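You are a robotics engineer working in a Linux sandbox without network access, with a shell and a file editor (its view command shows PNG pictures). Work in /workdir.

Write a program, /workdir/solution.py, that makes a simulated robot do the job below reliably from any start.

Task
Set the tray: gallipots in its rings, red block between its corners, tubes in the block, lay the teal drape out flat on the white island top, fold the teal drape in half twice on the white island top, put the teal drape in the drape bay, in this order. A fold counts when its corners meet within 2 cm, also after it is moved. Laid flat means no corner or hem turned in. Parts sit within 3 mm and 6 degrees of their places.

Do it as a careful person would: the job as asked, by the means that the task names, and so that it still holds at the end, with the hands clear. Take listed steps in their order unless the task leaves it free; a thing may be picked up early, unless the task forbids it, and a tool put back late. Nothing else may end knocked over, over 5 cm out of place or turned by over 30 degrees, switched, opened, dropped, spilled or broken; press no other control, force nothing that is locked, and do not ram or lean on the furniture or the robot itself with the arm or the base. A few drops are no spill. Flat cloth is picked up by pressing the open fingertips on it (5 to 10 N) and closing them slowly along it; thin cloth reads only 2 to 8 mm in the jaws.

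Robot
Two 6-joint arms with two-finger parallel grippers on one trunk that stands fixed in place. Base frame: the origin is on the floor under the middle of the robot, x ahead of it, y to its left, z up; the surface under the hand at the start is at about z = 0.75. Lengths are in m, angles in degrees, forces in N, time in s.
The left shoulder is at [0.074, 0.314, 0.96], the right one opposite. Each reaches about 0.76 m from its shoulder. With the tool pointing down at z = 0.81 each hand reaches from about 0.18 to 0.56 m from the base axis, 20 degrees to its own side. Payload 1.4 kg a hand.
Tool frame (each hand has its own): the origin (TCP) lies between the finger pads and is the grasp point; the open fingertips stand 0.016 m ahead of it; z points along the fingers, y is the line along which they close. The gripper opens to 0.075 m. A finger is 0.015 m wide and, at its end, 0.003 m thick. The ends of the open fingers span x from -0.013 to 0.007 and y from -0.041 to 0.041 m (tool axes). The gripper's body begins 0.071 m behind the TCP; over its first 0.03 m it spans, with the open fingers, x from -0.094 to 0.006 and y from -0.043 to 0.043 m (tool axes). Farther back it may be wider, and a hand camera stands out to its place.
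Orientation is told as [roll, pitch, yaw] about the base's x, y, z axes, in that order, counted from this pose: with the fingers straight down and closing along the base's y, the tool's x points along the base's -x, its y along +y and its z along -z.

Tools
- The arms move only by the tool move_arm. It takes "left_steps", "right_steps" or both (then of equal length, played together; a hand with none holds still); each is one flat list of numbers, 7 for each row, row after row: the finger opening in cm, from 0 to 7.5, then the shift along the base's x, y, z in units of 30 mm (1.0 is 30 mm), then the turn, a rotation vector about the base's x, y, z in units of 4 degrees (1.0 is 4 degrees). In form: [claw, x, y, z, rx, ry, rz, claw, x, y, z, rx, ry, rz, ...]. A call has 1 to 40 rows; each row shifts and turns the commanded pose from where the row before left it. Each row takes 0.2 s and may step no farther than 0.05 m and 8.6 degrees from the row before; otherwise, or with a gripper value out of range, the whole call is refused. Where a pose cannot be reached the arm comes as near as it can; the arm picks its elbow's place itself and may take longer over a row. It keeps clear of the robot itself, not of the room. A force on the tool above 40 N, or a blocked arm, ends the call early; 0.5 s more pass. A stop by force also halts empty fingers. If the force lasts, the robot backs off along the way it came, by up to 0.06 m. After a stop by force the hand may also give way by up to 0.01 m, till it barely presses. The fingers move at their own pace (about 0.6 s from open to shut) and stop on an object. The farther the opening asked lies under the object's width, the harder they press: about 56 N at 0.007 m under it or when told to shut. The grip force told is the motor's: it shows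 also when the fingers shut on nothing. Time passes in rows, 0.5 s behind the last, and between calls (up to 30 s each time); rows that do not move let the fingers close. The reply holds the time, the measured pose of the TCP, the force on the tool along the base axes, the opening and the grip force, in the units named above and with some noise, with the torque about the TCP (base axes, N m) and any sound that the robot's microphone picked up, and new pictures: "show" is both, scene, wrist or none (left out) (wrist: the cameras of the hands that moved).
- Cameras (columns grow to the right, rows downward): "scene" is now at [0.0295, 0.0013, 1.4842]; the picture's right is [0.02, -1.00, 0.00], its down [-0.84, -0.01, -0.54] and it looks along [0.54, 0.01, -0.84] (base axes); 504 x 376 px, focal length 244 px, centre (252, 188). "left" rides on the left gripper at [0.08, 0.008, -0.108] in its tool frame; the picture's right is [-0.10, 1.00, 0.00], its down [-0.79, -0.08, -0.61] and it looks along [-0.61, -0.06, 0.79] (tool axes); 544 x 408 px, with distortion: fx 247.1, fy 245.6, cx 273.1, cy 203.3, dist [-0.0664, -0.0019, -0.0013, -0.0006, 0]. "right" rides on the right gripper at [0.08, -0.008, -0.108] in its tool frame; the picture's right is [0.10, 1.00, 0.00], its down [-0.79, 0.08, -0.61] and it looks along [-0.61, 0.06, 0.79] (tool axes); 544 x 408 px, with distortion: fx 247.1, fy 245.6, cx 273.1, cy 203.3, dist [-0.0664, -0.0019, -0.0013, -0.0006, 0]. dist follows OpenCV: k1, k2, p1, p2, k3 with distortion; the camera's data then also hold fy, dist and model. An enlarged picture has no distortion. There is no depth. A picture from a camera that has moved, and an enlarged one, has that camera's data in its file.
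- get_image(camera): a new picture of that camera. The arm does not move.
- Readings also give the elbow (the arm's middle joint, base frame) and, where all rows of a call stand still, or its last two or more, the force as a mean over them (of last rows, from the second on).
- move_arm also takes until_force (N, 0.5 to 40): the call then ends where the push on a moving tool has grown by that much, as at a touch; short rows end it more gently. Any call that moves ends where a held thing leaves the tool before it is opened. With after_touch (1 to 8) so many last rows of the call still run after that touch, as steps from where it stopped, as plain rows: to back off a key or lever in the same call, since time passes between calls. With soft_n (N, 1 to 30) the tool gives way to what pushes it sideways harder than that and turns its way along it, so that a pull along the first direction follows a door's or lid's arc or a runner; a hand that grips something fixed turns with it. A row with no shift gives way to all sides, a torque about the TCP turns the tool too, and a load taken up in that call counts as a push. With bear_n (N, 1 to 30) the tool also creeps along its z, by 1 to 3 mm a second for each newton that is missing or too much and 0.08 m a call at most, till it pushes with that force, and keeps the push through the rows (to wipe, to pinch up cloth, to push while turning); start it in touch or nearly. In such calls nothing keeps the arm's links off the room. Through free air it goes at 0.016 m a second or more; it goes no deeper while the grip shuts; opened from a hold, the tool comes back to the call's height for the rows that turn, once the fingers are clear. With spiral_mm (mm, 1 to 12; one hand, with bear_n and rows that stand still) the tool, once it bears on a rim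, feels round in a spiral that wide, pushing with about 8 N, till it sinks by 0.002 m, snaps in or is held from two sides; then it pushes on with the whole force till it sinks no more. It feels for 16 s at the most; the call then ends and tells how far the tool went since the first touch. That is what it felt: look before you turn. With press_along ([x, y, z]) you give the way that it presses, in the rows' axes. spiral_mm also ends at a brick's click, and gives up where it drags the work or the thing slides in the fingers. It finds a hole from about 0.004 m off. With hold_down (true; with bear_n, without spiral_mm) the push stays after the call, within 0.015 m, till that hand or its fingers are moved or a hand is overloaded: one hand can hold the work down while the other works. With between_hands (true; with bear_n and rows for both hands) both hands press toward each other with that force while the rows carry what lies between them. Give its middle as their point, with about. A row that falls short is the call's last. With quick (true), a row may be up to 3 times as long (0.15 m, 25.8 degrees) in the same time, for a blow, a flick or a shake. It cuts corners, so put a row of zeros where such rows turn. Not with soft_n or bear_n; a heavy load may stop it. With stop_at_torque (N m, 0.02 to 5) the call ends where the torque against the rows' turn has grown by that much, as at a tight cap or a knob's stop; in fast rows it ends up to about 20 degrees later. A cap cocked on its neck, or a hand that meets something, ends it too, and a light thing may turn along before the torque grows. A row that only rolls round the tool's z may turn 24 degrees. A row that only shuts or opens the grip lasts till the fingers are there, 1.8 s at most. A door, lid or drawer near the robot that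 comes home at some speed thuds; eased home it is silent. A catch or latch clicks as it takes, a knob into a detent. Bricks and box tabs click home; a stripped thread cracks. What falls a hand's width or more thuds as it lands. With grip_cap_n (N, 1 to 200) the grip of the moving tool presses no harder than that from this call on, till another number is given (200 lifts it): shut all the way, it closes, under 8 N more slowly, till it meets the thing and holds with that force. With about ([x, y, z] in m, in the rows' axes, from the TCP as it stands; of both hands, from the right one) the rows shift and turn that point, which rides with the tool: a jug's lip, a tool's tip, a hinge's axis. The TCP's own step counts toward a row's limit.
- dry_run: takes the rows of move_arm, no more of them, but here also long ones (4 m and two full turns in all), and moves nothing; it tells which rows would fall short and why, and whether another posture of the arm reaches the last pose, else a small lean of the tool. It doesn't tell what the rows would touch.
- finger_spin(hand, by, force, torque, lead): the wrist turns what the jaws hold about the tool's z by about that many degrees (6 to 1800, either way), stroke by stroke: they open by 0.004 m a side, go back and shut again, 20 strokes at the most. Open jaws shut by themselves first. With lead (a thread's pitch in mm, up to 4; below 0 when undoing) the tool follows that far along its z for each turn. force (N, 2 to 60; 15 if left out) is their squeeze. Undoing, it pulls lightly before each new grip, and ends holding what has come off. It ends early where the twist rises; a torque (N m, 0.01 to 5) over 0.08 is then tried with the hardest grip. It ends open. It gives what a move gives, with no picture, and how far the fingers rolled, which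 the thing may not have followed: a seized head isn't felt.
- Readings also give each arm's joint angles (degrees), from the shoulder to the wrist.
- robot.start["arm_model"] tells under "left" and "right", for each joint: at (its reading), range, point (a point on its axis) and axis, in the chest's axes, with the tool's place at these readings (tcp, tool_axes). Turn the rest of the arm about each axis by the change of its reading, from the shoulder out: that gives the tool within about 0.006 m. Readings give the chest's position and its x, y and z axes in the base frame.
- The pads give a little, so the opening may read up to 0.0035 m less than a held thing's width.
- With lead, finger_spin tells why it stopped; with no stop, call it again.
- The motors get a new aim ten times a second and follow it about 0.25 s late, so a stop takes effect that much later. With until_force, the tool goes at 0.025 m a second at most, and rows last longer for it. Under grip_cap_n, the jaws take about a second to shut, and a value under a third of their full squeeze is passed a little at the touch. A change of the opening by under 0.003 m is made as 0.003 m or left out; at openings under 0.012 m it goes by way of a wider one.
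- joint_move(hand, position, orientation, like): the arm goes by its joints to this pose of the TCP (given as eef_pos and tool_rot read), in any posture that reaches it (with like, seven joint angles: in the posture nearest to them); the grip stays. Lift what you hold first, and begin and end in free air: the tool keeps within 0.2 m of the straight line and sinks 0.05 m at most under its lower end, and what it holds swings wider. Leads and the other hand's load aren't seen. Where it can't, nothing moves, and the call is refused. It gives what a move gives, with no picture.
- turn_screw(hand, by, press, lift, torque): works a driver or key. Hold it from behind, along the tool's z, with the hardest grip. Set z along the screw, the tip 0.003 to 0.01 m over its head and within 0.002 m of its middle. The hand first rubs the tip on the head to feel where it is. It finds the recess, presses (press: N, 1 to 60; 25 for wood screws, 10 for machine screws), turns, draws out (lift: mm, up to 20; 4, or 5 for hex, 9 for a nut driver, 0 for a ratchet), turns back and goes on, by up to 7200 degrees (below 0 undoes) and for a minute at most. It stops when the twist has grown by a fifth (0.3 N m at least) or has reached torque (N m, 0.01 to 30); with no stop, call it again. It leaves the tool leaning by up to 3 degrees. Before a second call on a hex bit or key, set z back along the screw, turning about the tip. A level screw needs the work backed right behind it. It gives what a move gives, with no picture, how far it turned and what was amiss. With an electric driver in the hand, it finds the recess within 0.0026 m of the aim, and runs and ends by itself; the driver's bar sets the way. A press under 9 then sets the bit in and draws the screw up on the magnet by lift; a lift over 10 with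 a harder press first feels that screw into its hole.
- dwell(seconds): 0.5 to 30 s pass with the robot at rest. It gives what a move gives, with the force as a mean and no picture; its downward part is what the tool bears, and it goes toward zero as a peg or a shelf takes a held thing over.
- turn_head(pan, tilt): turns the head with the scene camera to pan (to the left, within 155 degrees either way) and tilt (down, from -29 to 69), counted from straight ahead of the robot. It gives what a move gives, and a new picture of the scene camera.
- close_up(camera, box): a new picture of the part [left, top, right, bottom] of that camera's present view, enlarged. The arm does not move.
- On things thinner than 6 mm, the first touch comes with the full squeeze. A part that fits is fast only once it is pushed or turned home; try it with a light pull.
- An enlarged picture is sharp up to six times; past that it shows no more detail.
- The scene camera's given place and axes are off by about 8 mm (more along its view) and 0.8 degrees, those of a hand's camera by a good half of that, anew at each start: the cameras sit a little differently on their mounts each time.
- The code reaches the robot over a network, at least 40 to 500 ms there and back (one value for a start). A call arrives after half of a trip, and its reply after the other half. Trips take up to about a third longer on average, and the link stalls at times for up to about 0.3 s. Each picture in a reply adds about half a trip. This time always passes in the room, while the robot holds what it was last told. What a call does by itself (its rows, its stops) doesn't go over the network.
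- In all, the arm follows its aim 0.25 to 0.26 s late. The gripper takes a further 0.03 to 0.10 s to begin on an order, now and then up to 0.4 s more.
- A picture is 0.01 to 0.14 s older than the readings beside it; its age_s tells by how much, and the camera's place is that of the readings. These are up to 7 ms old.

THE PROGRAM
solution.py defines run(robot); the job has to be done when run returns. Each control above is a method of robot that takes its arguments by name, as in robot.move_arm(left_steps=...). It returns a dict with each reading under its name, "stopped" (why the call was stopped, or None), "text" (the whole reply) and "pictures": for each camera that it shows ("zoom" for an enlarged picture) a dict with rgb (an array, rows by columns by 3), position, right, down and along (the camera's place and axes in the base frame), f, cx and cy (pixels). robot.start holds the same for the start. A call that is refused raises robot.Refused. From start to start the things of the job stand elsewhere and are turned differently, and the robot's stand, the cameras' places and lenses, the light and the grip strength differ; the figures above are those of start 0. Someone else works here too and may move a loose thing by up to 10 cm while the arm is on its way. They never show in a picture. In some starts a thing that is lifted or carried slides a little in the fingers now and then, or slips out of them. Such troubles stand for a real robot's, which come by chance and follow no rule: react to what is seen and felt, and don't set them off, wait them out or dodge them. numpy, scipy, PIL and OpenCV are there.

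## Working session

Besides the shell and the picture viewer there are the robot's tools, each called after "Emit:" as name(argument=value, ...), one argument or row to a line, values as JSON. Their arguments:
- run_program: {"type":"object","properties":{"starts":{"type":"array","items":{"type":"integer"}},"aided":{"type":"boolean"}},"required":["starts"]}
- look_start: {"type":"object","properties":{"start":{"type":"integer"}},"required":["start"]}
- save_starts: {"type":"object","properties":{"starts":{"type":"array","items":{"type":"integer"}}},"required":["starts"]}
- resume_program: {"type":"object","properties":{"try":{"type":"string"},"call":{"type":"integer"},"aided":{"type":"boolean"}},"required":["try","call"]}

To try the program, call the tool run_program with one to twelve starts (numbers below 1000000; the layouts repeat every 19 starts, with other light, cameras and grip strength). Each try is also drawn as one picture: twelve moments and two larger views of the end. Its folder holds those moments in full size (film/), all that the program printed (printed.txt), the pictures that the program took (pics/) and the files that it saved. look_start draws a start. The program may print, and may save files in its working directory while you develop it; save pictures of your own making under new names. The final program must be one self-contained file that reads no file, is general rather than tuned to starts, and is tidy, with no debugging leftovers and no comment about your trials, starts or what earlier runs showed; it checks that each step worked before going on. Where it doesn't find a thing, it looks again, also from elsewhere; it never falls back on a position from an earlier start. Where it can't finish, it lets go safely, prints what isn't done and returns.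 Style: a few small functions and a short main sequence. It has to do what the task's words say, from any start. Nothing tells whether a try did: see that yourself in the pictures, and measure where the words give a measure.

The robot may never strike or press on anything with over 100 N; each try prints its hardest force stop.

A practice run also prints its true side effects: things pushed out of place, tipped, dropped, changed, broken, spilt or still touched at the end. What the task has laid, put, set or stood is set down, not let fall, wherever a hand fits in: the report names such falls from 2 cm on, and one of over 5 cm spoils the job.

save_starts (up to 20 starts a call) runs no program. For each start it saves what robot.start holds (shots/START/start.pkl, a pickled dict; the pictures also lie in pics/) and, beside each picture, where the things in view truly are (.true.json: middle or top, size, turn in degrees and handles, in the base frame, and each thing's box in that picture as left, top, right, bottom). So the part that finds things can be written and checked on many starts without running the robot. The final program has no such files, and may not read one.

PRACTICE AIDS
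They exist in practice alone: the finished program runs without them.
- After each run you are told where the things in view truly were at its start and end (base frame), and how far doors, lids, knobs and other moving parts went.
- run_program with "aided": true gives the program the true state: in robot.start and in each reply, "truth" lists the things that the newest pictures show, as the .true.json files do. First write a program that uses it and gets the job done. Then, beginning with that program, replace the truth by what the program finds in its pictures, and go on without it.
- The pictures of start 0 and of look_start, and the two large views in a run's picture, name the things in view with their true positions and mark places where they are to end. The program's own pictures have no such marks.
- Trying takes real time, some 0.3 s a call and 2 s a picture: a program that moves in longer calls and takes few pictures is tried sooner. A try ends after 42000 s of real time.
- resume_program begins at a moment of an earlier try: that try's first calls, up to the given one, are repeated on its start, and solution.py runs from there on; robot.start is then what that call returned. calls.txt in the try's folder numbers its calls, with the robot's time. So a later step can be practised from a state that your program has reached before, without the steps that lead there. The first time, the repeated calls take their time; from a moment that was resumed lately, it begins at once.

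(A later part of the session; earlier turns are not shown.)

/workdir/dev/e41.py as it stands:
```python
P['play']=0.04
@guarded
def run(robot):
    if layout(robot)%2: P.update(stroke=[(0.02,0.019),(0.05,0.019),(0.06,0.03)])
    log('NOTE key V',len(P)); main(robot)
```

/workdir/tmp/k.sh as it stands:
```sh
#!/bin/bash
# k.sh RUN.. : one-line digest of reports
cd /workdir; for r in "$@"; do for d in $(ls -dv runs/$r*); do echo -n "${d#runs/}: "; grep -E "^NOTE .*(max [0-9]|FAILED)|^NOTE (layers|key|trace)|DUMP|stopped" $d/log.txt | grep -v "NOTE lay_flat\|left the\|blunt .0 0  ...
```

Emit:
run_program(
  starts=[20,21,23,25,26,29,30,32,33,34,35,36],
  aided=true,
)

```text
start 20: the program ran to its end; ended at 676 s after 343 calls; force stops 0; side effects: none; picture: runs/095_start20/film.png
truly, at the start (base frame, m): steel gallipot middle [0.282, 0.377, 0.765], turned 84.0 degrees; steel gallipot middle [0.344, 0.351, 0.765], turned -84.0 degrees; red tube block middle [0.429, 0.376, 0.764], turned -93.0 degrees; flushing tube middle [0.496, 0.386, 0.794], turned -88.0 degrees; flushing tube middle [0.54, 0.387, 0.794], turned -88.0 degrees; teal drape middle [0.413, -0.225, 0.756], its own corners [[0.325, -0.072, 0.751], [0.269, -0.42, 0.751], [0.482, -0.356, 0.751], [0.538, -0.023, 0.752]], 47% lying open; white island top top [0.475, -0.165, 0.75], turned -90.0 degrees; drape bay top [0.486, 0.18, 0.754], turned -90.0 degrees; transfer tray middle [0.428, 0.18, 0.76], turned -90.0 degrees; white tube stand middle [0.518, 0.387, 0.763], turned -88.0 degrees; island labels drawer middle [0.36, 0.115, 0.617], slid to 0.0 (shut 0.0, open 0.361)
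truly, at the end (base frame, m): steel gallipot middle [0.3, 0.268, 0.769], turned 65.0 degrees; steel gallipot middle [0.3, 0.198, 0.769], turned -119.0 degrees; red tube block middle [0.3, 0.104, 0.768], turned -91.0 degrees; flushing tube middle [0.298, 0.087, 0.799], turned -149.0 degrees; flushing tube middle [0.3, 0.121, 0.799], turned -149.0 degrees; teal drape middle [0.543, -0.204, 0.756], its own corners [[0.711, -0.312, 0.76], [0.433, -0.277, 0.752], [0.423, -0.272, 0.751], [0.714, -0.308, 0.751]], 45% lying open; white island top top [0.475, -0.165, 0.75], turned -90.0 degrees; drape bay top [0.486, 0.18, 0.754], turned -90.0 degrees; island denuding drawer middle [0.36, -0.495, 0.617], slid to 0.0 (shut 0.0, open 0.361); yellow carry incubator lid middle [0.329, -0.905, 0.913], turned to -0.0 degrees (shut 0.0, open 95.0); white tube stand middle [0.517, 0.387, 0.763], turned -88.0 degrees; yellow carry incubator middle [0.34, -0.905, 0.838], turned 90.0 degrees
truly, parts that move: island labels drawer slides from 0 (shut) to 361 (open) mm: 0 at the start, 0 to 0 on the way, 0 at the end; island denuding drawer slides from 0 (shut) to 361 (open) mm: 0 at the start, 0 to 0 on the way, 0 at the end; yellow carry incubator lid turns from 0 (shut) to 95 (open) degrees: -0 at the start, -0 to -0 on the way, -0 at the end; island tissue drawer slides from 0 (shut) to 361 (open) mm: 0 at the start, 0 to 0 on the way, 0 at the end; island blocks drawer slides from 0 (shut) to 361 (open) mm: 0 at the start, 0 to 0 on the way, 0 at the end; island fourth cable flap turns from 0 (shut) to 95 (open) degrees: -0 at the start, -0 to -0 on the way, -0 at the end; island third cable flap turns from 0 (shut) to 95 (open) degrees: -0 at the start, -0 to -0 on the way, -0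 at the end
Stopped because the drape's corner could not be taken between the fingers. Not done: fold it in half again, put the drape in its bay.

start 21: the program ran to its end; ended at 201 s after 129 calls; force stops 0; side effects: none; picture: runs/095_start21/film.png
truly, at the start (base frame, m): steel gallipot middle [0.286, 0.352, 0.765], turned -104.0 degrees; steel gallipot middle [0.37, 0.327, 0.765], turned -84.0 degrees; red tube block middle [0.484, 0.326, 0.764], turned -111.0 degrees; flushing tube middle [0.573, 0.314, 0.794], turned -62.0 degrees; flushing tube middle [0.612, 0.335, 0.794], turned -62.0 degrees; teal drape middle [0.353, -0.274, 0.756], its own corners [[0.236, -0.142, 0.751], [0.249, -0.494, 0.751], [0.446, -0.39, 0.751], [0.435, -0.053, 0.751]], 48% lying open; white island top top [0.475, -0.215, 0.75], turned -90.0 degrees; drape bay top [0.486, 0.13, 0.754], turned -90.0 degrees; transfer tray middle [0.428, 0.13, 0.76], turned -90.0 degrees; island labels drawer middle [0.36, 0.065, 0.617], slid to 0.0 (shut 0.0, open 0.361)
truly, at the end (base frame, m): steel gallipot middle [0.299, 0.218, 0.772], turned -116.0 degrees; steel gallipot middle [0.301, 0.148, 0.769], turned -89.0 degrees; red tube block middle [0.484, 0.326, 0.764], turned -111.0 degrees; flushing tube middle [0.573, 0.314, 0.794], turned -62.0 degrees; flushing tube middle [0.612, 0.335, 0.794], turned -62.0 degrees; teal drape middle [0.353, -0.274, 0.756], its own corners [[0.236, -0.142, 0.751], [0.249, -0.494, 0.751], [0.446, -0.39, 0.751], [0.435, -0.053, 0.751]], 48% lying open; white island top top [0.475, -0.215, 0.75], turned -90.0 degrees; drape bay top [0.486, 0.13, 0.754], turned -90.0 degrees; island denuding drawer middle [0.36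, -0.545, 0.617], slid to 0.0 (shut 0.0, open 0.361)
truly, parts that move: island labels drawer slides from 0 (shut) to 361 (open) mm: 0 at the start, 0 to 0 on the way, 0 at the end; island denuding drawer slides from 0 (shut) to 361 (open) mm: 0 at the start, 0 to 0 on the way, 0 at the end; yellow carry incubator lid turns from 0 (shut) to 95 (open) degrees: -0 at the start, -0 to -0 on the way, -0 at the end; island tissue drawer slides from 0 (shut) to 361 (open) mm: 0 at the start, 0 to 0 on the way, 0 at the end
Stopped because a gallipot would not sit in its place. Not done: set the tray, lay the drape out flat, fold the drape in half, fold it in half again, put the drape in its bay.

start 23: the program ran to its end; ended at 248 s after 240 calls; force stops 0; side effects: none; picture: runs/095_start23/film.png
truly, at the start (base frame, m): steel gallipot middle [0.306, 0.308, 0.765], turned -158.0 degrees; steel gallipot middle [0.438, 0.328, 0.765], turned -105.0 degrees; red tube block middle [0.497, 0.331, 0.764], turned -91.0 degrees; flushing tube middle [0.553, 0.345, 0.794], turned -90.0 degrees; flushing tube middle [0.597, 0.345, 0.794], turned -90.0 degrees; teal drape middle [0.443, -0.259, 0.756], its own corners [[0.305, -0.148, 0.751], [0.378, -0.493, 0.751], [0.554, -0.357, 0.751], [0.486, -0.026, 0.751]], 47% lying open; white island top top [0.525, -0.215, 0.75], turned -90.0 degrees; drape bay top [0.536, 0.13, 0.754], turned -90.0 degrees; transfer tray middle [0.478, 0.13, 0.76], turned -90.0 degrees; island labels drawer middle [0.41, 0.065, 0.617], slid to 0.0 (shut 0.0, open 0.361); white tube stand middle [0.575, 0.345, 0.763], turned -90.0 degrees
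truly, at the end (base frame, m): steel gallipot middle [0.309, 0.171, 0.774], turned -117.0 degrees; steel gallipot middle [0.35, 0.148, 0.775], turned -103.0 degrees; red tube block middle [0.497, 0.331, 0.764], turned -91.0 degrees; flushing tube middle [0.553, 0.345, 0.794], turned -90.0 degrees; flushing tube middle [0.597, 0.345, 0.794], turned -90.0 degrees; teal drape middle [0.443, -0.259, 0.756], its own corners [[0.305, -0.148, 0.751], [0.378, -0.493, 0.751], [0.554, -0.357, 0.751], [0.486, -0.026, 0.751]], 47% lying open; white island top top [0.525, -0.215, 0.75], turned -90.0 degrees; drape bay top [0.494, 0.147, 0.754], turned -92.0 degrees; island denuding drawer middle [0.41, -0.545, 0.617], slid to 0.0 (shut 0.0, open 0.361)
truly, parts that move: island labels drawer slides from 0 (shut) to 361 (open) mm: 0 at the start, 0 to 0 on the way, 0 at the end; island denuding drawer slides from 0 (shut) to 361 (open) mm: 0 at the start, 0 to 0 on the way, 0 at the end; island tissue drawer slides from 0 (shut) to 361 (open) mm: 0 at the start, 0 to 0 on the way, 0 at the end
Stopped because the gallipot does not go into its place. Not done: set the tray, lay the drape out flat, fold the drape in half, fold it in half again, put the drape in its bay.

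start 25: the program ran to its end; ended at 659 s after 382 calls; force stops 0; side effects: none; picture: runs/095_start25/film.png
truly, at the start (base frame, m): steel gallipot middle [0.335, 0.45, 0.765], turned -66.0 degrees; steel gallipot middle [0.407, 0.444, 0.765], turned -100.0 degrees; red tube block middle [0.478, 0.443, 0.764], turned -91.0 degrees; flushing tube middle [0.542, 0.437, 0.794], turned -93.0 degrees; flushing tube middle [0.586, 0.435, 0.794], turned -93.0 degrees; teal drape middle [0.432, -0.176, 0.756], its own corners [[0.348, -0.021, 0.751], [0.283, -0.368, 0.751], [0.497, -0.309, 0.751], [0.562, 0.022, 0.751]], 48% lying open; white island top top [0.525, -0.115, 0.75], turned -90.0 degrees; drape bay top [0.536, 0.23, 0.754], turned -90.0 degrees; transfer tray middle [0.478, 0.23, 0.76], turned -90.0 degrees; island labels drawer middle [0.41, 0.165, 0.617], slid to 0.0 (shut 0.0, open 0.361)
truly, at the end (base frame, m): steel gallipot middle [0.349, 0.248, 0.769], turned -96.0 degrees; steel gallipot middle [0.351, 0.318, 0.769], turned -123.0 degrees; red tube block middle [0.35, 0.156, 0.768], turned -91.0 degrees; flushing tube middle [0.35, 0.14, 0.799], turned -161.0 degrees; flushing tube middle [0.35, 0.172, 0.799], turned -155.0 degrees; teal drape middle [0.527, 0.236, 0.762], its own corners [[0.586, 0.115, 0.756], [0.59, 0.124, 0.758], [0.578, 0.128, 0.76], [0.589, 0.117, 0.755]], 23% lying open; white island top top [0.525, -0.115, 0.75], turned -90.0 degrees; drape bay top [0.536, 0.23, 0.754], turned -90.0 degrees; yellow carry incubator lid middle [0.379, -0.855, 0.913], turned to -0.0 degrees (shut 0.0, open 95.0); island denuding drawer middle [0.41, -0.445, 0.617], slid to 0.0 (shut 0.0, open 0.361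); yellow carry incubator middle [0.39, -0.855, 0.838], turned 90.0 degrees; white tube stand middle [0.561, 0.436, 0.763], turned -93.0 degrees
truly, parts that move: island labels drawer slides from 0 (shut) to 361 (open) mm: 0 at the start, 0 to 0 on the way, 0 at the end; yellow carry incubator lid turns from 0 (shut) to 95 (open) degrees: -0 at the start, -0 to -0 on the way, -0 at the end; island denuding drawer slides from 0 (shut) to 361 (open) mm: 0 at the start, 0 to 0 on the way, 0 at the end; island tissue drawer slides from 0 (shut) to 361 (open) mm: 0 at the start, 0 to 0 on the way, 0 at the end; island blocks drawer slides from 0 (shut) to 361 (open) mm: 0 at the start, 0 to 0 on the way, 0 at the end; island fourth cable flap turns from 0 (shut) to 95 (open) degrees: -0 at the start, -0 to -0 on the way, -0 at the end; island third cable flap turns from 0 (shut) to 95 (open) degrees: -0 at the start, -0 to -0 on the way, -0 at the end

start 26: the program ran to its end; ended at 670 s after 638 calls; force stops 1, the hardest at 40 N; side effects: none; picture: runs/095_start26/film.png
truly, at the start (base frame, m): steel gallipot middle [0.292, 0.447, 0.765], turned -98.0 degrees; steel gallipot middle [0.354, 0.402, 0.765], turned -90.0 degrees; red tube block middle [0.469, 0.431, 0.764], turned -92.0 degrees; flushing tube middle [0.595, 0.449, 0.794], turned -102.0 degrees; flushing tube middle [0.638, 0.44, 0.794], turned -102.0 degrees; teal drape middle [0.428, -0.198, 0.756], its own corners [[0.322, -0.057, 0.751], [0.308, -0.41, 0.751], [0.512, -0.32, 0.751], [0.527, 0.017, 0.751]], 47% lying open; white island top top [0.525, -0.115, 0.75], turned -90.0 degrees; drape bay top [0.536, 0.23, 0.754], turned -90.0 degrees; transfer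 tray middle [0.478, 0.23, 0.76], turned -90.0 degrees; island labels drawer middle [0.41, 0.165, 0.617], slid to 0.0 (shut 0.0, open 0.361)
truly, at the end (base frame, m): steel gallipot middle [0.302, 0.251, 0.776], turned -140.0 degrees; steel gallipot middle [0.265, 0.25, 0.776], turned -94.0 degrees; red tube block middle [0.469, 0.431, 0.764], turned -92.0 degrees; flushing tube middle [0.595, 0.449, 0.794], turned -102.0 degrees; flushing tube middle [0.638, 0.44, 0.794], turned -102.0 degrees; teal drape middle [0.428, -0.198, 0.756], its own corners [[0.322, -0.057, 0.751], [0.308, -0.41, 0.751], [0.512, -0.32, 0.751], [0.527, 0.017, 0.751]], 47% lying open; white island top top [0.525, -0.115, 0.75], turned -90.0 degrees; drape bay top [0.49, 0.232, 0.754], turned -90.0 degrees; yellow carry incubator lid middle [0.379, -0.855, 0.913], turned to -0.0 degrees (shut 0.0, open 95.0); island denuding drawer middle [0.41, -0.445, 0.617], slid to 0.0 (shut 0.0, open 0.361); yellow carry incubator middle [0.39, -0.855, 0.838], turned 90.0 degrees; transfer tray middle [0.432, 0.232, 0.76], turned -90.0 degrees
truly, parts that move: island labels drawer slides from 0 (shut) to 361 (open) mm: 0 at the start, 0 to 0 on the way, 0 at the end; yellow carry incubator lid turns from 0 (shut) to 95 (open) degrees: -0 at the start, -0 to -0 on the way, -0 at the end; island denuding drawer slides from 0 (shut) to 361 (open) mm: 0 at the start, 0 to 0 on the way, 0 at the end; island tissue drawer slides from 0 (shut) to 361 (open) mm: 0 at the start, 0 to 0 on the way, 0 at the end
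Stopped because the gallipot does not go into its place. Not done: set the tray, lay the drape out flat, fold the drape in half, fold it in half again, put the drape in its bay.

start 29: the program ran to its end; ended at 629 s after 397 calls; force stops 2, the hardest at 44 N; side effects: none; picture: runs/095_start29/film.png
truly, at the start (base frame, m): steel gallipot middle [0.323, 0.312, 0.765], turned 144.0 degrees; steel gallipot middle [0.421, 0.3, 0.765], turned -82.0 degrees; red tube block middle [0.497, 0.337, 0.764], turned -100.0 degrees; flushing tube middle [0.571, 0.342, 0.794], turned -99.0 degrees; flushing tube middle [0.615, 0.335, 0.794], turned -99.0 degrees; teal drape middle [0.485, -0.261, 0.756], its own corners [[0.338, -0.164, 0.751], [0.444, -0.501, 0.751], [0.605, -0.347, 0.751], [0.507, -0.026, 0.751]], 47% lying open; white island top top [0.525, -0.215, 0.75], turned -90.0 degrees; drape bay top [0.536, 0.13, 0.754], turned -90.0 degrees; transfer tray middle [0.478, 0.13, 0.76], turned -90.0 degrees; white tube stand middle [0.593, 0.339, 0.763], turned -99.0 degrees; island labels drawer middle [0.41, 0.065, 0.617], slid to 0.0 (shut 0.0, open 0.361)
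truly, at the end (base frame, m): steel gallipot middle [0.35, 0.149, 0.769], turned 136.0 degrees; steel gallipot middle [0.349, 0.218, 0.77], turned -105.0 degrees; red tube block middle [0.35, 0.056, 0.768], turned -91.0 degrees; flushing tube middle [0.35, 0.04, 0.799], turned -153.0 degrees; flushing tube middle [0.35, 0.072, 0.799], turned -152.0 degrees; teal drape middle [0.519, 0.132, 0.76], its own corners [[0.583, 0.013, 0.756], [0.579, 0.022, 0.758], [0.571, 0.019, 0.761], [0.587, 0.016, 0.755]], 25% lying open; white island top top [0.525, -0.215, 0.75], turned -90.0 degrees; drape bay top [0.536, 0.13, 0.754], turned -90.0 degrees; island denuding drawer middle [0.41, -0.545, 0.617], slid to 0.0 (shut 0.0, open 0.361)
truly, parts that move: island labels drawer slides from 0 (shut) to 361 (open) mm: 0 at the start, 0 to 0 on the way, 0 at the end; island denuding drawer slides from 0 (shut) to 361 (open) mm: 0 at the start, 0 to 0 on the way, 0 at the end; island tissue drawer slides from 0 (shut) to 361 (open) mm: 0 at the start, 0 to 0 on the way, 0 at the end; island blocks drawer slides from 0 (shut) to 361 (open) mm: 0 at the start, 0 to 0 on the way, 0 at the end; island third cable flap turns from 0 (shut) to 95 (open) degrees: -0 at the start, -0 to -0 on the way, -0 at the end; island fourth cable flap turns from 0 (shut) to 95 (open) degrees: -0 at the start, -0 to -0 on the way, -0 at the end

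start 30: the program ran to its end; ended at 175 s after 131 calls; force stops 2, the hardest at 40 N; side effects: none; picture: runs/095_start30/film.png
truly, at the start (base frame, m): steel gallipot middle [0.26, 0.421, 0.765], turned 161.0 degrees; steel gallipot middle [0.35, 0.411, 0.765], turned -94.0 degrees; red tube block middle [0.465, 0.419, 0.764], turned 109.0 degrees; flushing tube middle [0.581, 0.422, 0.794], turned -111.0 degrees; flushing tube middle [0.623, 0.407, 0.794], turned -111.0 degrees; teal drape middle [0.469, -0.171, 0.756], its own corners [[0.376, -0.021, 0.751], [0.332, -0.371, 0.751], [0.543, -0.3, 0.751], [0.587, 0.035, 0.751]], 47% lying open; white island top top [0.475, -0.115, 0.75], turned -90.0 degrees; drape bay top [0.486, 0.23, 0.754], turned -90.0 degrees; transfer tray middle [0.428, 0.23, 0.76], turned -90.0 degrees; white tube stand middle [0.602, 0.414, 0.763], turned -111.0 degrees; island labels drawer middle [0.36, 0.165, 0.617], slid to 0.0 (shut 0.0, open 0.361)
truly, at the end (base frame, m): steel gallipot middle [0.299, 0.318, 0.772], turned 132.0 degrees; steel gallipot middle [0.3, 0.248, 0.769], turned -109.0 degrees; red tube block middle [0.465, 0.419, 0.764], turned 109.0 degrees; flushing tube middle [0.581, 0.422, 0.794], turned -111.0 degrees; flushing tube middle [0.623, 0.407, 0.794], turned -111.0 degrees; teal drape middle [0.469, -0.171, 0.756], its own corners [[0.376, -0.021, 0.751], [0.332, -0.371, 0.751], [0.543, -0.3, 0.751], [0.587, 0.035, 0.751]], 47% lying open; white island top top [0.475, -0.115, 0.75], turned -90.0 degrees; drape bay top [0.486, 0.23, 0.754], turned -90.0 degrees; yellow carry incubator lid middle [0.329, -0.855, 0.913], turned to -0.0 degrees (shut 0.0, open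 95.0); island denuding drawer middle [0.36, -0.445, 0.617], slid to 0.0 (shut 0.0, open 0.361); yellow carry incubator middle [0.34, -0.855, 0.838], turned 90.0 degrees; transfer tray middle [0.428, 0.23, 0.76], turned -90.0 degrees
truly, parts that move: island labels drawer slides from 0 (shut) to 361 (open) mm: 0 at the start, 0 to 0 on the way, 0 at the end; island denuding drawer slides from 0 (shut) to 361 (open) mm: 0 at the start, 0 to 0 on the way, 0 at the end; yellow carry incubator lid turns from 0 (shut) to 95 (open) degrees: -0 at the start, -0 to -0 on the way, -0 at the end; yellow carry incubator latch turns from 0 (shut) to 90 (open) degrees: 0 at the start, 0 to 0 on the way, 0 at the end; island tissue drawer slides from 0 (shut) to 361 (open) mm: 0 at the start, 0 to 0 on the way, 0 at the end
Stopped because a place is out of the left arm's reach. Not done: set the tray, lay the drape out flat, fold the drape in half, fold it in half again, put the drape in its bay.

start 32: the program ran to its end; ended at 640 s after 430 calls; force stops 0; side effects: none; picture: runs/095_start32/film.png
truly, at the start (base frame, m): steel gallipot middle [0.247, 0.454, 0.765], turned 100.0 degrees; steel gallipot middle [0.361, 0.408, 0.765], turned -108.0 degrees; red tube block middle [0.432, 0.428, 0.764], turned -86.0 degrees; flushing tube middle [0.516, 0.416, 0.794], turned -62.0 degrees; flushing tube middle [0.555, 0.437, 0.794], turned -62.0 degrees; teal drape middle [0.36, -0.146, 0.756], its own corners [[0.237, -0.018, 0.751], [0.267, -0.37, 0.751], [0.458, -0.257, 0.751], [0.432, 0.08, 0.751]], 47% lying open; white island top top [0.475, -0.115, 0.75], turned -90.0 degrees; drape bay top [0.486, 0.23, 0.754], turned -90.0 degrees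; transfer tray middle [0.428, 0.23, 0.76], turned -90.0 degrees; island labels drawer middle [0.36, 0.165, 0.617], slid to 0.0 (shut 0.0, open 0.361); white tube stand middle [0.535, 0.427, 0.763], turned -62.0 degrees
truly, at the end (base frame, m): steel gallipot middle [0.3, 0.319, 0.769], turned 2.0 degrees; steel gallipot middle [0.299, 0.248, 0.769], turned -128.0 degrees; red tube block middle [0.3, 0.156, 0.768], turned -91.0 degrees; flushing tube middle [0.3, 0.14, 0.799], turned -125.0 degrees; flushing tube middle [0.3, 0.172, 0.799], turned -124.0 degrees; teal drape middle [0.476, 0.246, 0.76], its own corners [[0.552, 0.134, 0.757], [0.558, 0.143, 0.758], [0.543, 0.141, 0.76], [0.555, 0.138, 0.755]], 24% lying open; white island top top [0.475, -0.115, 0.75], turned -90.0 degrees; drape bay top [0.486, 0.23, 0.754], turned -90.0 degrees; yellow carry incubator lid middle [0.329, -0.855, 0.913], turned to -0.0 degrees (shut 0.0, open 95.0); island denuding drawer middle [0.36, -0.445, 0.617], slid to 0.0 (shut 0.0, open 0.361); yellow carry incubator middle [0.34, -0.855, 0.838], turned 90.0 degrees; yellow carry incubator power switch middle [0.472, -0.793, 0.807], turned to -11.0 degrees (shut -11.0, open 11.0); yellow carry incubator latch middle [0.447, -0.855, 0.933], turned to 0.0 degrees (shut 0.0, open 90.0); white tube stand middle [0.534, 0.426, 0.763], turned -62.0 degrees; transfer tray middle [0.428, 0.23, 0.76], turned -90.0 degrees
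truly, parts that move: island labels drawer slides from 0 (shut) to 361 (open) mm: 0 at the start, 0 to 0 on the way, 0 at the end; yellow carry incubator lid turns from 0 (shut) to 95 (open) degrees: -0 at the start, -0 to -0 on the way, -0 at the end; island denuding drawer slides from 0 (shut) to 361 (open) mm: 0 at the start, 0 to 0 on the way, 0 at the end; yellow carry incubator latch turns from 0 (shut) to 90 (open) degrees: 0 at the start, 0 to 0 on the way, 0 at the end; island tissue drawer slides from 0 (shut) to 361 (open) mm: 0 at the start, 0 to 0 on the way, 0 at the end; island blocks drawer slides from 0 (shut) to 361 (open) mm: 0 at the start, 0 to 0 on the way, 0 at the end; island fourth cable flap turns from 0 (shut) to 95 (open) degrees: -0 at the start, -0 to -0 on the way, -0 at the end; island third cable flap turns from 0 (shut) to 95 (open) degrees: -0 at the start, -0 to -0 on the way, -0 at the end

start 33: the program ran to its end; ended at 810 s after 409 calls; force stops 0; side effects: none; picture: runs/095_start33/film.png
truly, at the start (base frame, m): steel gallipot middle [0.297, 0.261, 0.765], turned -72.0 degrees; steel gallipot middle [0.381, 0.255, 0.765], turned 105.0 degrees; red tube block middle [0.491, 0.275, 0.764], turned -83.0 degrees; flushing tube middle [0.564, 0.294, 0.794], turned -93.0 degrees; flushing tube middle [0.608, 0.292, 0.794], turned -93.0 degrees; teal drape middle [0.379, -0.332, 0.756], its own corners [[0.26, -0.202, 0.751], [0.279, -0.554, 0.751], [0.473, -0.445, 0.751], [0.458, -0.109, 0.751]], 47% lying open; white island top top [0.475, -0.265, 0.75], turned -90.0 degrees; drape bay top [0.486, 0.08, 0.754], turned -90.0 degrees; transfer tray middle [0.428, 0.08, 0.76], turned -90.0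 degrees; island labels drawer middle [0.36, 0.015, 0.617], slid to 0.0 (shut 0.0, open 0.361); white tube stand middle [0.586, 0.293, 0.763], turned -93.0 degrees
truly, at the end (base frame, m): steel gallipot middle [0.299, 0.098, 0.769], turned -65.0 degrees; steel gallipot middle [0.299, 0.169, 0.772], turned 112.0 degrees; red tube block middle [0.3, 0.005, 0.768], turned -91.0 degrees; flushing tube middle [0.3, -0.01, 0.799], turned -147.0 degrees; flushing tube middle [0.301, 0.022, 0.799], turned -148.0 degrees; teal drape middle [0.473, 0.094, 0.76], its own corners [[0.535, -0.022, 0.759], [0.558, 0.0, 0.756], [0.556, -0.006, 0.76], [0.542, -0.019, 0.755]], 25% lying open; white island top top [0.475, -0.265, 0.75], turned -90.0 degrees; drape bay top [0.486, 0.08, 0.754], turned -90.0 degrees; island denuding drawer middle [0.36, -0.595, 0.617], slid to 0.0 (shut 0.0, open 0.361)
truly, parts that move: island labels drawer slides from 0 (shut) to 361 (open) mm: 0 at the start, 0 to 0 on the way, 0 at the end; island denuding drawer slides from 0 (shut) to 361 (open) mm: 0 at the start, 0 to 0 on the way, 0 at the end; island blocks drawer slides from 0 (shut) to 361 (open) mm: 0 at the start, 0 to 0 on the way, 0 at the end; island fourth cable flap turns from 0 (shut) to 95 (open) degrees: -0 at the start, -0 to -0 on the way, -0 at the end; island third cable flap turns from 0 (shut) to 95 (open) degrees: -0 at the start, -0 to -0 on the way, -0 at the end

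start 34: the program ran to its end; ended at 700 s after 414 calls; force stops 1, the hardest at 40 N; side effects: none; picture: runs/095_start34/film.png
truly, at the start (base frame, m): steel gallipot middle [0.284, 0.257, 0.765], turned -91.0 degrees; steel gallipot middle [0.36, 0.287, 0.765], turned 32.0 degrees; red tube block middle [0.437, 0.266, 0.764], turned -104.0 degrees; flushing tube middle [0.498, 0.283, 0.794], turned -99.0 degrees; flushing tube middle [0.542, 0.276, 0.794], turned -99.0 degrees; teal drape middle [0.414, -0.339, 0.756], its own corners [[0.265, -0.245, 0.751], [0.379, -0.579, 0.751], [0.537, -0.422, 0.751], [0.43, -0.102, 0.751]], 48% lying open; white island top top [0.475, -0.265, 0.75], turned -90.0 degrees; drape bay top [0.486, 0.08, 0.754], turned -90.0 degrees; transfer tray middle [0.428, 0.08, 0.76], turned -90.0 degrees; white tube stand middle [0.52, 0.279, 0.763], turned -99.0 degrees; island labels drawer middle [0.36, 0.015, 0.617], slid to 0.0 (shut 0.0, open 0.361)
truly, at the end (base frame, m): steel gallipot middle [0.3, 0.098, 0.769], turned -79.0 degrees; steel gallipot middle [0.3, 0.169, 0.769], turned 35.0 degrees; red tube block middle [0.3, 0.004, 0.768], turned -90.0 degrees; flushing tube middle [0.298, -0.014, 0.799], turned -147.0 degrees; flushing tube middle [0.301, 0.02, 0.799], turned -141.0 degrees; teal drape middle [0.469, 0.083, 0.761], its own corners [[0.537, -0.034, 0.757], [0.542, -0.024, 0.758], [0.531, -0.017, 0.76], [0.541, -0.031, 0.755]], 24% lying open; white island top top [0.475, -0.265, 0.75], turned -90.0 degrees; drape bay top [0.486, 0.08, 0.754], turned -90.0 degrees; island denuding drawer middle [0.36, -0.595, 0.617], slid to 0.0 (shut 0.0, open 0.361); white tube stand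 middle [0.518, 0.279, 0.763], turned -99.0 degrees
truly, parts that move: island labels drawer slides from 0 (shut) to 361 (open) mm: 0 at the start, 0 to 0 on the way, 0 at the end; island denuding drawer slides from 0 (shut) to 361 (open) mm: 0 at the start, 0 to 0 on the way, 0 at the end; island blocks drawer slides from 0 (shut) to 361 (open) mm: 0 at the start, 0 to 0 on the way, 0 at the end; island third cable flap turns from 0 (shut) to 95 (open) degrees: -0 at the start, -0 to -0 on the way, -0 at the end; island fourth cable flap turns from 0 (shut) to 95 (open) degrees: -0 at the start, -0 to -0 on the way, -0 at the end

start 35: the program ran to its end; ended at 748 s after 435 calls; force stops 0; side effects: none; picture: runs/095_start35/film.png
truly, at the start (base frame, m): steel gallipot middle [0.262, 0.363, 0.765], turned -61.0 degrees; steel gallipot middle [0.371, 0.385, 0.765], turned -90.0 degrees; red tube block middle [0.444, 0.384, 0.764], turned -98.0 degrees; flushing tube middle [0.533, 0.353, 0.794], turned -83.0 degrees; flushing tube middle [0.577, 0.358, 0.794], turned -83.0 degrees; teal drape middle [0.407, -0.274, 0.756], its own corners [[0.333, -0.114, 0.751], [0.246, -0.456, 0.751], [0.464, -0.411, 0.751], [0.549, -0.084, 0.751]], 48% lying open; white island top top [0.475, -0.165, 0.75], turned -90.0 degrees; drape bay top [0.486, 0.18, 0.754], turned -90.0 degrees; transfer tray middle [0.428, 0.18, 0.76], turned -90.0 degrees; island labels drawer middle [0.36, 0.115, 0.617], slid to 0.0 (shut 0.0, open 0.361); white tube stand middle [0.555, 0.356, 0.763], turned -83.0 degrees
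truly, at the end (base frame, m): steel gallipot middle [0.3, 0.198, 0.769], turned -79.0 degrees; steel gallipot middle [0.3, 0.268, 0.77], turned -47.0 degrees; red tube block middle [0.3, 0.106, 0.768], turned -90.0 degrees; flushing tube middle [0.301, 0.09, 0.799], turned -143.0 degrees; flushing tube middle [0.3, 0.122, 0.799], turned -141.0 degrees; teal drape middle [0.475, 0.195, 0.764], its own corners [[0.563, 0.086, 0.758], [0.499, 0.185, 0.757], [0.521, 0.075, 0.755], [0.565, 0.087, 0.755]], 24% lying open; white island top top [0.475, -0.165, 0.75], turned -90.0 degrees; drape bay top [0.486, 0.18, 0.754], turned -90.0 degrees; island denuding drawer middle [0.36, -0.495, 0.617], slid to 0.0 (shut 0.0, open 0.361); yellow carry incubator lid middle [0.329, -0.905, 0.913], turned to -0.0 degrees (shut 0.0, open 95.0); yellow carry incubator middle [0.34, -0.905, 0.838], turned 90.0 degrees; yellow carry incubator power switch middle [0.472, -0.843, 0.807], turned to -11.0 degrees (shut -11.0, open 11.0)
truly, parts that move: island labels drawer slides from 0 (shut) to 361 (open) mm: 0 at the start, 0 to 0 on the way, 0 at the end; island denuding drawer slides from 0 (shut) to 361 (open) mm: 0 at the start, 0 to 0 on the way, 0 at the end; yellow carry incubator lid turns from 0 (shut) to 95 (open) degrees: -0 at the start, -0 to -0 on the way, -0 at the end; island tissue drawer slides from 0 (shut) to 361 (open) mm: 0 at the start, 0 to 0 on the way, 0 at the end; island fourth cable flap turns from 0 (shut) to 95 (open) degrees: -0 at the start, -0 to -0 on the way, -0 at the end; island blocks drawer slides from 0 (shut) to 361 (open) mm: 0 at the start, 0 to 0 on the way, 0 at the end; island third cable flap turns from 0 (shut) to 95 (open) degrees: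 -0 at the start, -0 to -0 on the way, -0 at the end; yellow carry incubator power switch turns from -11 (shut) to 11 (open) degrees: -11 at the start, -11 to -11 on the way, -11 at the end

start 36: the program ran to its end; ended at 249 s after 137 calls; force stops 0; side effects: none; picture: runs/095_start36/film.png
truly, at the start (base frame, m): steel gallipot middle [0.27, 0.384, 0.765], turned -102.0 degrees; steel gallipot middle [0.338, 0.396, 0.765], turned 77.0 degrees; red tube block middle [0.433, 0.363, 0.764], turned -89.0 degrees; flushing tube middle [0.504, 0.361, 0.794], turned -74.0 degrees; flushing tube middle [0.546, 0.373, 0.794], turned -74.0 degrees; teal drape middle [0.376, -0.252, 0.756], its own corners [[0.3, -0.092, 0.751], [0.216, -0.435, 0.751], [0.434, -0.387, 0.751], [0.516, -0.061, 0.751]], 48% lying open; white island top top [0.475, -0.165, 0.75], turned -90.0 degrees; drape bay top [0.486, 0.18, 0.754], turned -90.0 degrees; transfer tray middle [0.428, 0.18, 0.76], turned -90.0 degrees; island labels drawer middle [0.36, 0.115, 0.617], slid to 0.0 (shut 0.0, open 0.361); white tube stand middle [0.525, 0.367, 0.763], turned -74.0 degrees
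truly, at the end (base frame, m): steel gallipot middle [0.298, 0.269, 0.772], turned -133.0 degrees; steel gallipot middle [0.299, 0.198, 0.769], turned 58.0 degrees; red tube block middle [0.433, 0.363, 0.764], turned -89.0 degrees; flushing tube middle [0.504, 0.361, 0.794], turned -74.0 degrees; flushing tube middle [0.546, 0.373, 0.794], turned -74.0 degrees; teal drape middle [0.376, -0.252, 0.756], its own corners [[0.3, -0.092, 0.751], [0.216, -0.435, 0.751], [0.434, -0.387, 0.751], [0.516, -0.061, 0.751]], 48% lying open; white island top top [0.475, -0.165, 0.75], turned -90.0 degrees; drape bay top [0.486, 0.18, 0.754], turned -90.0 degrees; island denuding drawer middle [0.36, -0.495, 0.617], slid to 0.0 (shut 0.0, open 0.361); yellow carry incubator lid middle [0.329, -0.905, 0.913], turned to -0.0 degrees (shut 0.0, open 95.0); white tube stand middle [0.525, 0.367, 0.763], turned -74.0 degrees; yellow carry incubator middle [0.34, -0.905, 0.838], turned 90.0 degrees
truly, parts that move: island labels drawer slides from 0 (shut) to 361 (open) mm: 0 at the start, 0 to 0 on the way, 0 at the end; island denuding drawer slides from 0 (shut) to 361 (open) mm: 0 at the start, 0 to 0 on the way, 0 at the end; yellow carry incubator lid turns from 0 (shut) to 95 (open) degrees: -0 at the start, -0 to -0 on the way, -0 at the end; island tissue drawer slides from 0 (shut) to 361 (open) mm: 0 at the start, 0 to 0 on the way, 0 at the end
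Stopped because a gallipot would not sit in its place. Not done: set the tray, lay the drape out flat, fold the drape in half, fold it in half again, put the drape in its bay.
```

```bash
cd /workdir
tmp/k.sh 095 | sed 's/obstacle l [-0-9. ]*;//g; s/@[0-9]*;//g; s/hang[^;]*;//' | cut -c1-1100; grep -E "NOTE|DUMP" runs/095_start21/log.txt | cut -c1-150 | head -70
```

```text
095_start20: V 2;fold_once [3 -3 10,0 5 15] max 15;turned [-3 -5 9,5 1 16] max 16;gather l 0.0031 lean 42 [18. 14.];trace right -30.0 48 9 [373 -269];c [-17 -15];traced r 0.0;t [-3 -3 10,16 -12 11] max 22;trace right -24.0 54 22 [380 -258];c [-12 -15];traced r 0.0;t [-4 -4 9,21 -7 7] max 23;trace right -24.0 54 56 [387 -257];c [-13 -16];traced r 0.0018;t [-4 -4 9,18 -13 17] max 27;trace right -24.0 54 82 [413 -274];c [-20 -10];traced r 0.0034;t [-3 -3 9,10 -5 1] max 11;FAILED Failed("the drapes corner could not be taken between the fingers") fold_strip 1682 take_end 1661 trace_hem 1420;
095_start21: V 1;SLIPPED the gallipot is not where it was seen;SLIPPED the gallipot is not where it was seen;SLIPPED the gallipot is not where it was seen;SLIPPED the gallipot is not where it was seen;SLIPPED the gallipot is not where it was seen;FAILED Failed(a gallipot would not sit in its place) [(run 1738) (set_tray 1119) (set_part 1114)];
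095_start23: V 1;SLIPPED the gallipot is not in the fingers;FAILED Failed(the gallipot does not go into its place) set_tray 1119 set_part 1106 put 1073;
095_start25: V 1;fold_once [5 -4 8,2 3 13] max 13;turned [-2 -7 7,3 -1 12] max 12;gather l 0.0025 lean 42 [13. 15.];trace right -30.0 48 9 [378 -280];c [-12 -13];traced r 0.0018;t [-3 -7 7,-6 3 6] max 10;trace left 12.0 54 1 [385 -102];c None;traced l 0.0025;t [-3 -7 7,1 1 6] max 10;fold_again [-3 -8 2,0 2 3,-6 7 6] max 15;gather l 0.0036 lean 42 [18. 14.];stow [-3 -2 1,1 7 3,-11 11 5] max 16;
095_start26: V 2;SLIPPED the gallipot is not where it was seen;#182 move_arm t=228.1 stopped in row 1 (left hand): the force on the tool passed its limit at 40 N (the readings are from after the stop); the command;FAILED Failed(the gallipot does not go into its place) set_tray 1119 set_part 1106 put 1073;
095_start29: V 1;fold_once [5 -4 10,-1 3 15] max 15;turned [-3 -6 9,2 1 13] max 13;gather l 0.0025 lean 36 [ 9. 13.];trace right -24.0 48 8 [372 -275];c [-6 -10];#297 move_arm t=449.1 stopped in row 7 (right hand): the force on the tool passed its limit at 40 N (the readings are from after the stop); the comman;#298 move_arm t=451.3 stopped in row 7 (right hand): the force on the tool passed its limit at 44 N (the readings are from after the stop); the comman;traced r 0.0;t [-3 -6 9,30 -8 1] max 31;trace right -30.0 48 9 [373 -272];c [-11 -10];traced r 0.0019;t [-4 -6 10,1 11 2] max 12;trace left 12.0 54 1 [374 -107];c [-1 1];traced l 0.0025;t [-4 -5 10,2 11 1] max 11;fold_again [-4 -7 1,-8 3 3,-12 -3 5] max 13;gather l 0.0034 lean 42 [15. 16.];stow [-4 -3 1,-8 6 3,-16 3 6] max 17;
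095_start30: V 2;#98 move_arm t=133.4 stopped in row 1 (left hand): the force on the tool passed its limit at 40 N (the readings are from after the stop); the commande;SLIPPED the gallipot is not in the fingers;#118 move_arm t=158.2 stopped in row 1 (left hand): the force on the tool passed its limit at 40 N (the readings are from after the stop); the command;SLIPPED the gallipot is not in the fingers;FAILED Failed("a place is out of the left arms reach") take 943 choose_grasp 931 easiest 903;
095_start32: V 2;fold_once [3 -4 12,2 4 11] max 13;turned [-1 -7 8,4 -2 11] max 11;gather l 0.0024 lean 42 [11. 14.];trace right -18.0 54 2 [411 -247];c [-12 -10];traced r 0.0024;t [-1 -8 6,-9 6 8] max 13;trace left 12.0 54 2 [364 -89];c [1 -3];traced l 0.0019;t [-1 -8 8,1 5 11] max 12;fold_again [0 -8 1,5 0 2,-6 -7 6] max 13;gather l 0.0041 lean 36 [19. 23.];stow [-3 -4 2,3 5 3,-12 3 5] max 15;
095_start33: V 1;lip 1682;[-56 -3 5,-56 1 3] max 56;lip 2364;[5 -11 15,-66 11 3] max 66;lip 294;[9 -12 10,-75 49 2] max 89;fold_once [9 -12 10,2 6 12] max 18;turned [-10 -10 9,1 0 10] max 16;gather l 0.003 lean 36 [11. 18.];trace right -18.0 54 2 [382 -321];c [-8 -7];traced r 0.0024;t [-9 -9 10,7 2 -4] max 16;trace left 24.0 54 2 [382 -151];c [-6 -4];traced l 0.0024;t [-10 -8 10,1 6 -9] max 16;fold_again [-6 -12 8,0 14 2,2 11 12] max 27;gather l 0.0037 lean 36 [16. 21.];stow [-7 -3 4,16 19 1,14 13 5] max 31;
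095_start34: V 2;lip 2102;[-54 0 3,-59 2 4] max 59;lip 2477;[-4 -6 18,-74 24 3] max 77;fold_once [-2 -7 18,1 9 16] max 19;turned [-7 -1 17,7 1 16] max 18;gather l 0.0025 lean 36 [10. 13.];trace right -18.0 54 2 [384 -327];c [-5 -6];#323 move_arm t=533.3 stopped in row 11 (right hand): the force on the tool passed its limit at 40 N (the readings are from after the stop); the comma;traced r 0.0025;t [-7 1 17,-1 4 3] max 18;trace left 24.0 54 2 [369 -164];c [-1 3];traced l 0.0014;t [-6 1 17,2 2 2] max 18;fold_again [-5 -8 1,1 0 2,-6 6 6] max 14;gather l 0.0036 lean 36 [11. 17.];stow [-4 -3 2,1 7 3,-10 14 5] max 18;
095_start35: V 1;fold_once [1 -3 13,2 7 13] max 14;turned [0 -3 11,7 0 15] max 16;gather l 0.0034 lean 42 [15. 9.];trace right -24.0 54 2 [399 -232];c [-22 -12];traced r 0.002;t [1 -2 12,10 67 -11] max 68;trace left 30.0 54 3 [383 -86];c [-4 4];traced l 0.0025;t [1 -4 11,20 91 -35] max 99;fold_again [1 -6 2,-87 86 2,-24 -13 23] max 127;gather l 0.0038 lean 36 [19. 18.];stow [-2 -1 3,-66 98 2,-44 -12 0] max 118;
095_start36: V 2;SLIPPED the gallipot is not where it was seen;SLIPPED the gallipot is not where it was seen;SLIPPED the gallipot is not where it was seen;SLIPPED the gallipot is not where it was seen;SLIPPED the gallipot is not where it was seen;SLIPPED the gallipot is not where it was seen;FAILED Failed(a gallipot would not sit in its place) [(run 1738) (set_tray 1119) (set_part 1114)];
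NOTE key V 1
NOTE survey [3, 1, 1]
NOTE see gallipot 25 [43] [380.4 336.7 749.1]
NOTE see gallipot 27 [48] [380.3 338.4 748.6]
NOTE see gallipot 29 [33] [379.1 337.9 750.9]
NOTE width 0.0408 lean 0.0 J3 108.0
NOTE place 33 [-1.3  1.6 -1.2]
NOTE part [44] [ 2.1  0.4 -0.1  0.2 -0.4  0. ]
NOTE    true-est [ 0.4  0.4 -1. ] tilt 0
NOTE creep 2 [ 7.8 -3.3 10.9]
NOTE place 38 [ 0.5 -0.3  0.1]
NOTE part [31] [ 0.9 -0.5 -1.5 -0.2 -0.8 -0. ]
NOTE    true-est [-0.9  0.3  0.6] tilt 1
NOTE creep 2 [ 5.3 -2.3  7.7]
NOTE sink [-0.9  0.9  0.5]
NOTE sink [ 0.8 -0.4 -0. ]
NOTE place 46 [-0.9  0.6  0.5]
NOTE part [60] [-0.1 -0.3  0.  -1.6 -0.5  0.3]
NOTE    true-est [0.  0.2 0.5] tilt 0
NOTE sits [ 0.7 -0.4 -0.5 -1.7 -0.5  0.4]
DUMP part0 at call 49
NOTE survey [3, 1, 1]
NOTE see gallipot 53 [37] [294.6 361.2 749.2]
NOTE see gallipot 55 [48] [294.5 362.1 748.5]
NOTE see gallipot 57 [39] [294.3 362.  749. ]
NOTE width 0.0408 lean 0.0 J3 130.0
NOTE place 61 [-2.3  2.7 -1.1]
NOTE part [43] [ 1.9  0.2  1.7  0.4 -0.9  0. ]
NOTE    true-est [-1.4 -0.4  0.2] tilt 0
NOTE creep 8 [ 5.8 -0.6  8.4]
NOTE place 72 [ 1.   0.5 -0.5]
NOTE part [31] [ 1.  -0.4 -0.7 -0.  -1.2 -0. ]
NOTE    true-est [-1.8  0.3  0.8] tilt 2
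NOTE creep 0 [ 5.7 -1.6  8.2]
NOTE sink [-0.6 -0.2  3. ]
NOTE place 76 [-1.1 -0.   0.5]
NOTE part [-5] None
NOTE    true-est [-2.4  0.1  0.9] tilt 7
NOTE creep 4 [ 7.  -1.3  9.3]
NOTE place 83 [ 0.9 -0.7 -0.3]
NOTE part [3] [ 0.7  0.7 -0.7  0.5  1.7 -0. ]
NOTE    true-est [-2.5 -0.2  2.1] tilt 6
NOTE creep 3 [ 6.7 -1.6  9. ]
NOTE sink [-1.  -0.2  1.5]
NOTE sink [-0.2 -0.5 -0.1]
NOTE place 92 [-1.4  0.3  0.3]
NOTE part [33] [-1.4  0.1  0.2 -0.1  5.8 -0.9]
NOTE    true-est [-2.8 -0.   3.2] tilt 10
NOTE sits [ 1.5 -0.2 -0.2 -0.2  6.1 -0.9]
NOTE survey [2, 1, 1]
NOTE see gallipot 99 [54] None
NOTE key SLIPPED the gallipot is not where it was seen
NOTE survey [2, 1, 1]
NOTE see gallipot 105 [54] None
NOTE key SLIPPED the gallipot is not where it was seen
NOTE survey [2, 1, 1]
NOTE see gallipot 111 [53] None
NOTE key SLIPPED the gallipot is not where it was seen
NOTE survey [2, 1, 1]
NOTE see gallipot 117 [54] None
NOTE key SLIPPED the gallipot is not where it was seen
NOTE survey [2, 1, 1]
NOTE see gallipot 123 [53] None
NOTE key SLIPPED the gallipot is not where it was seen
NOTE FAILED Failed('a gallipot would not sit in its place') [('run', 1738), ('set_tray', 1119), ('set_part', 1114)]
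```

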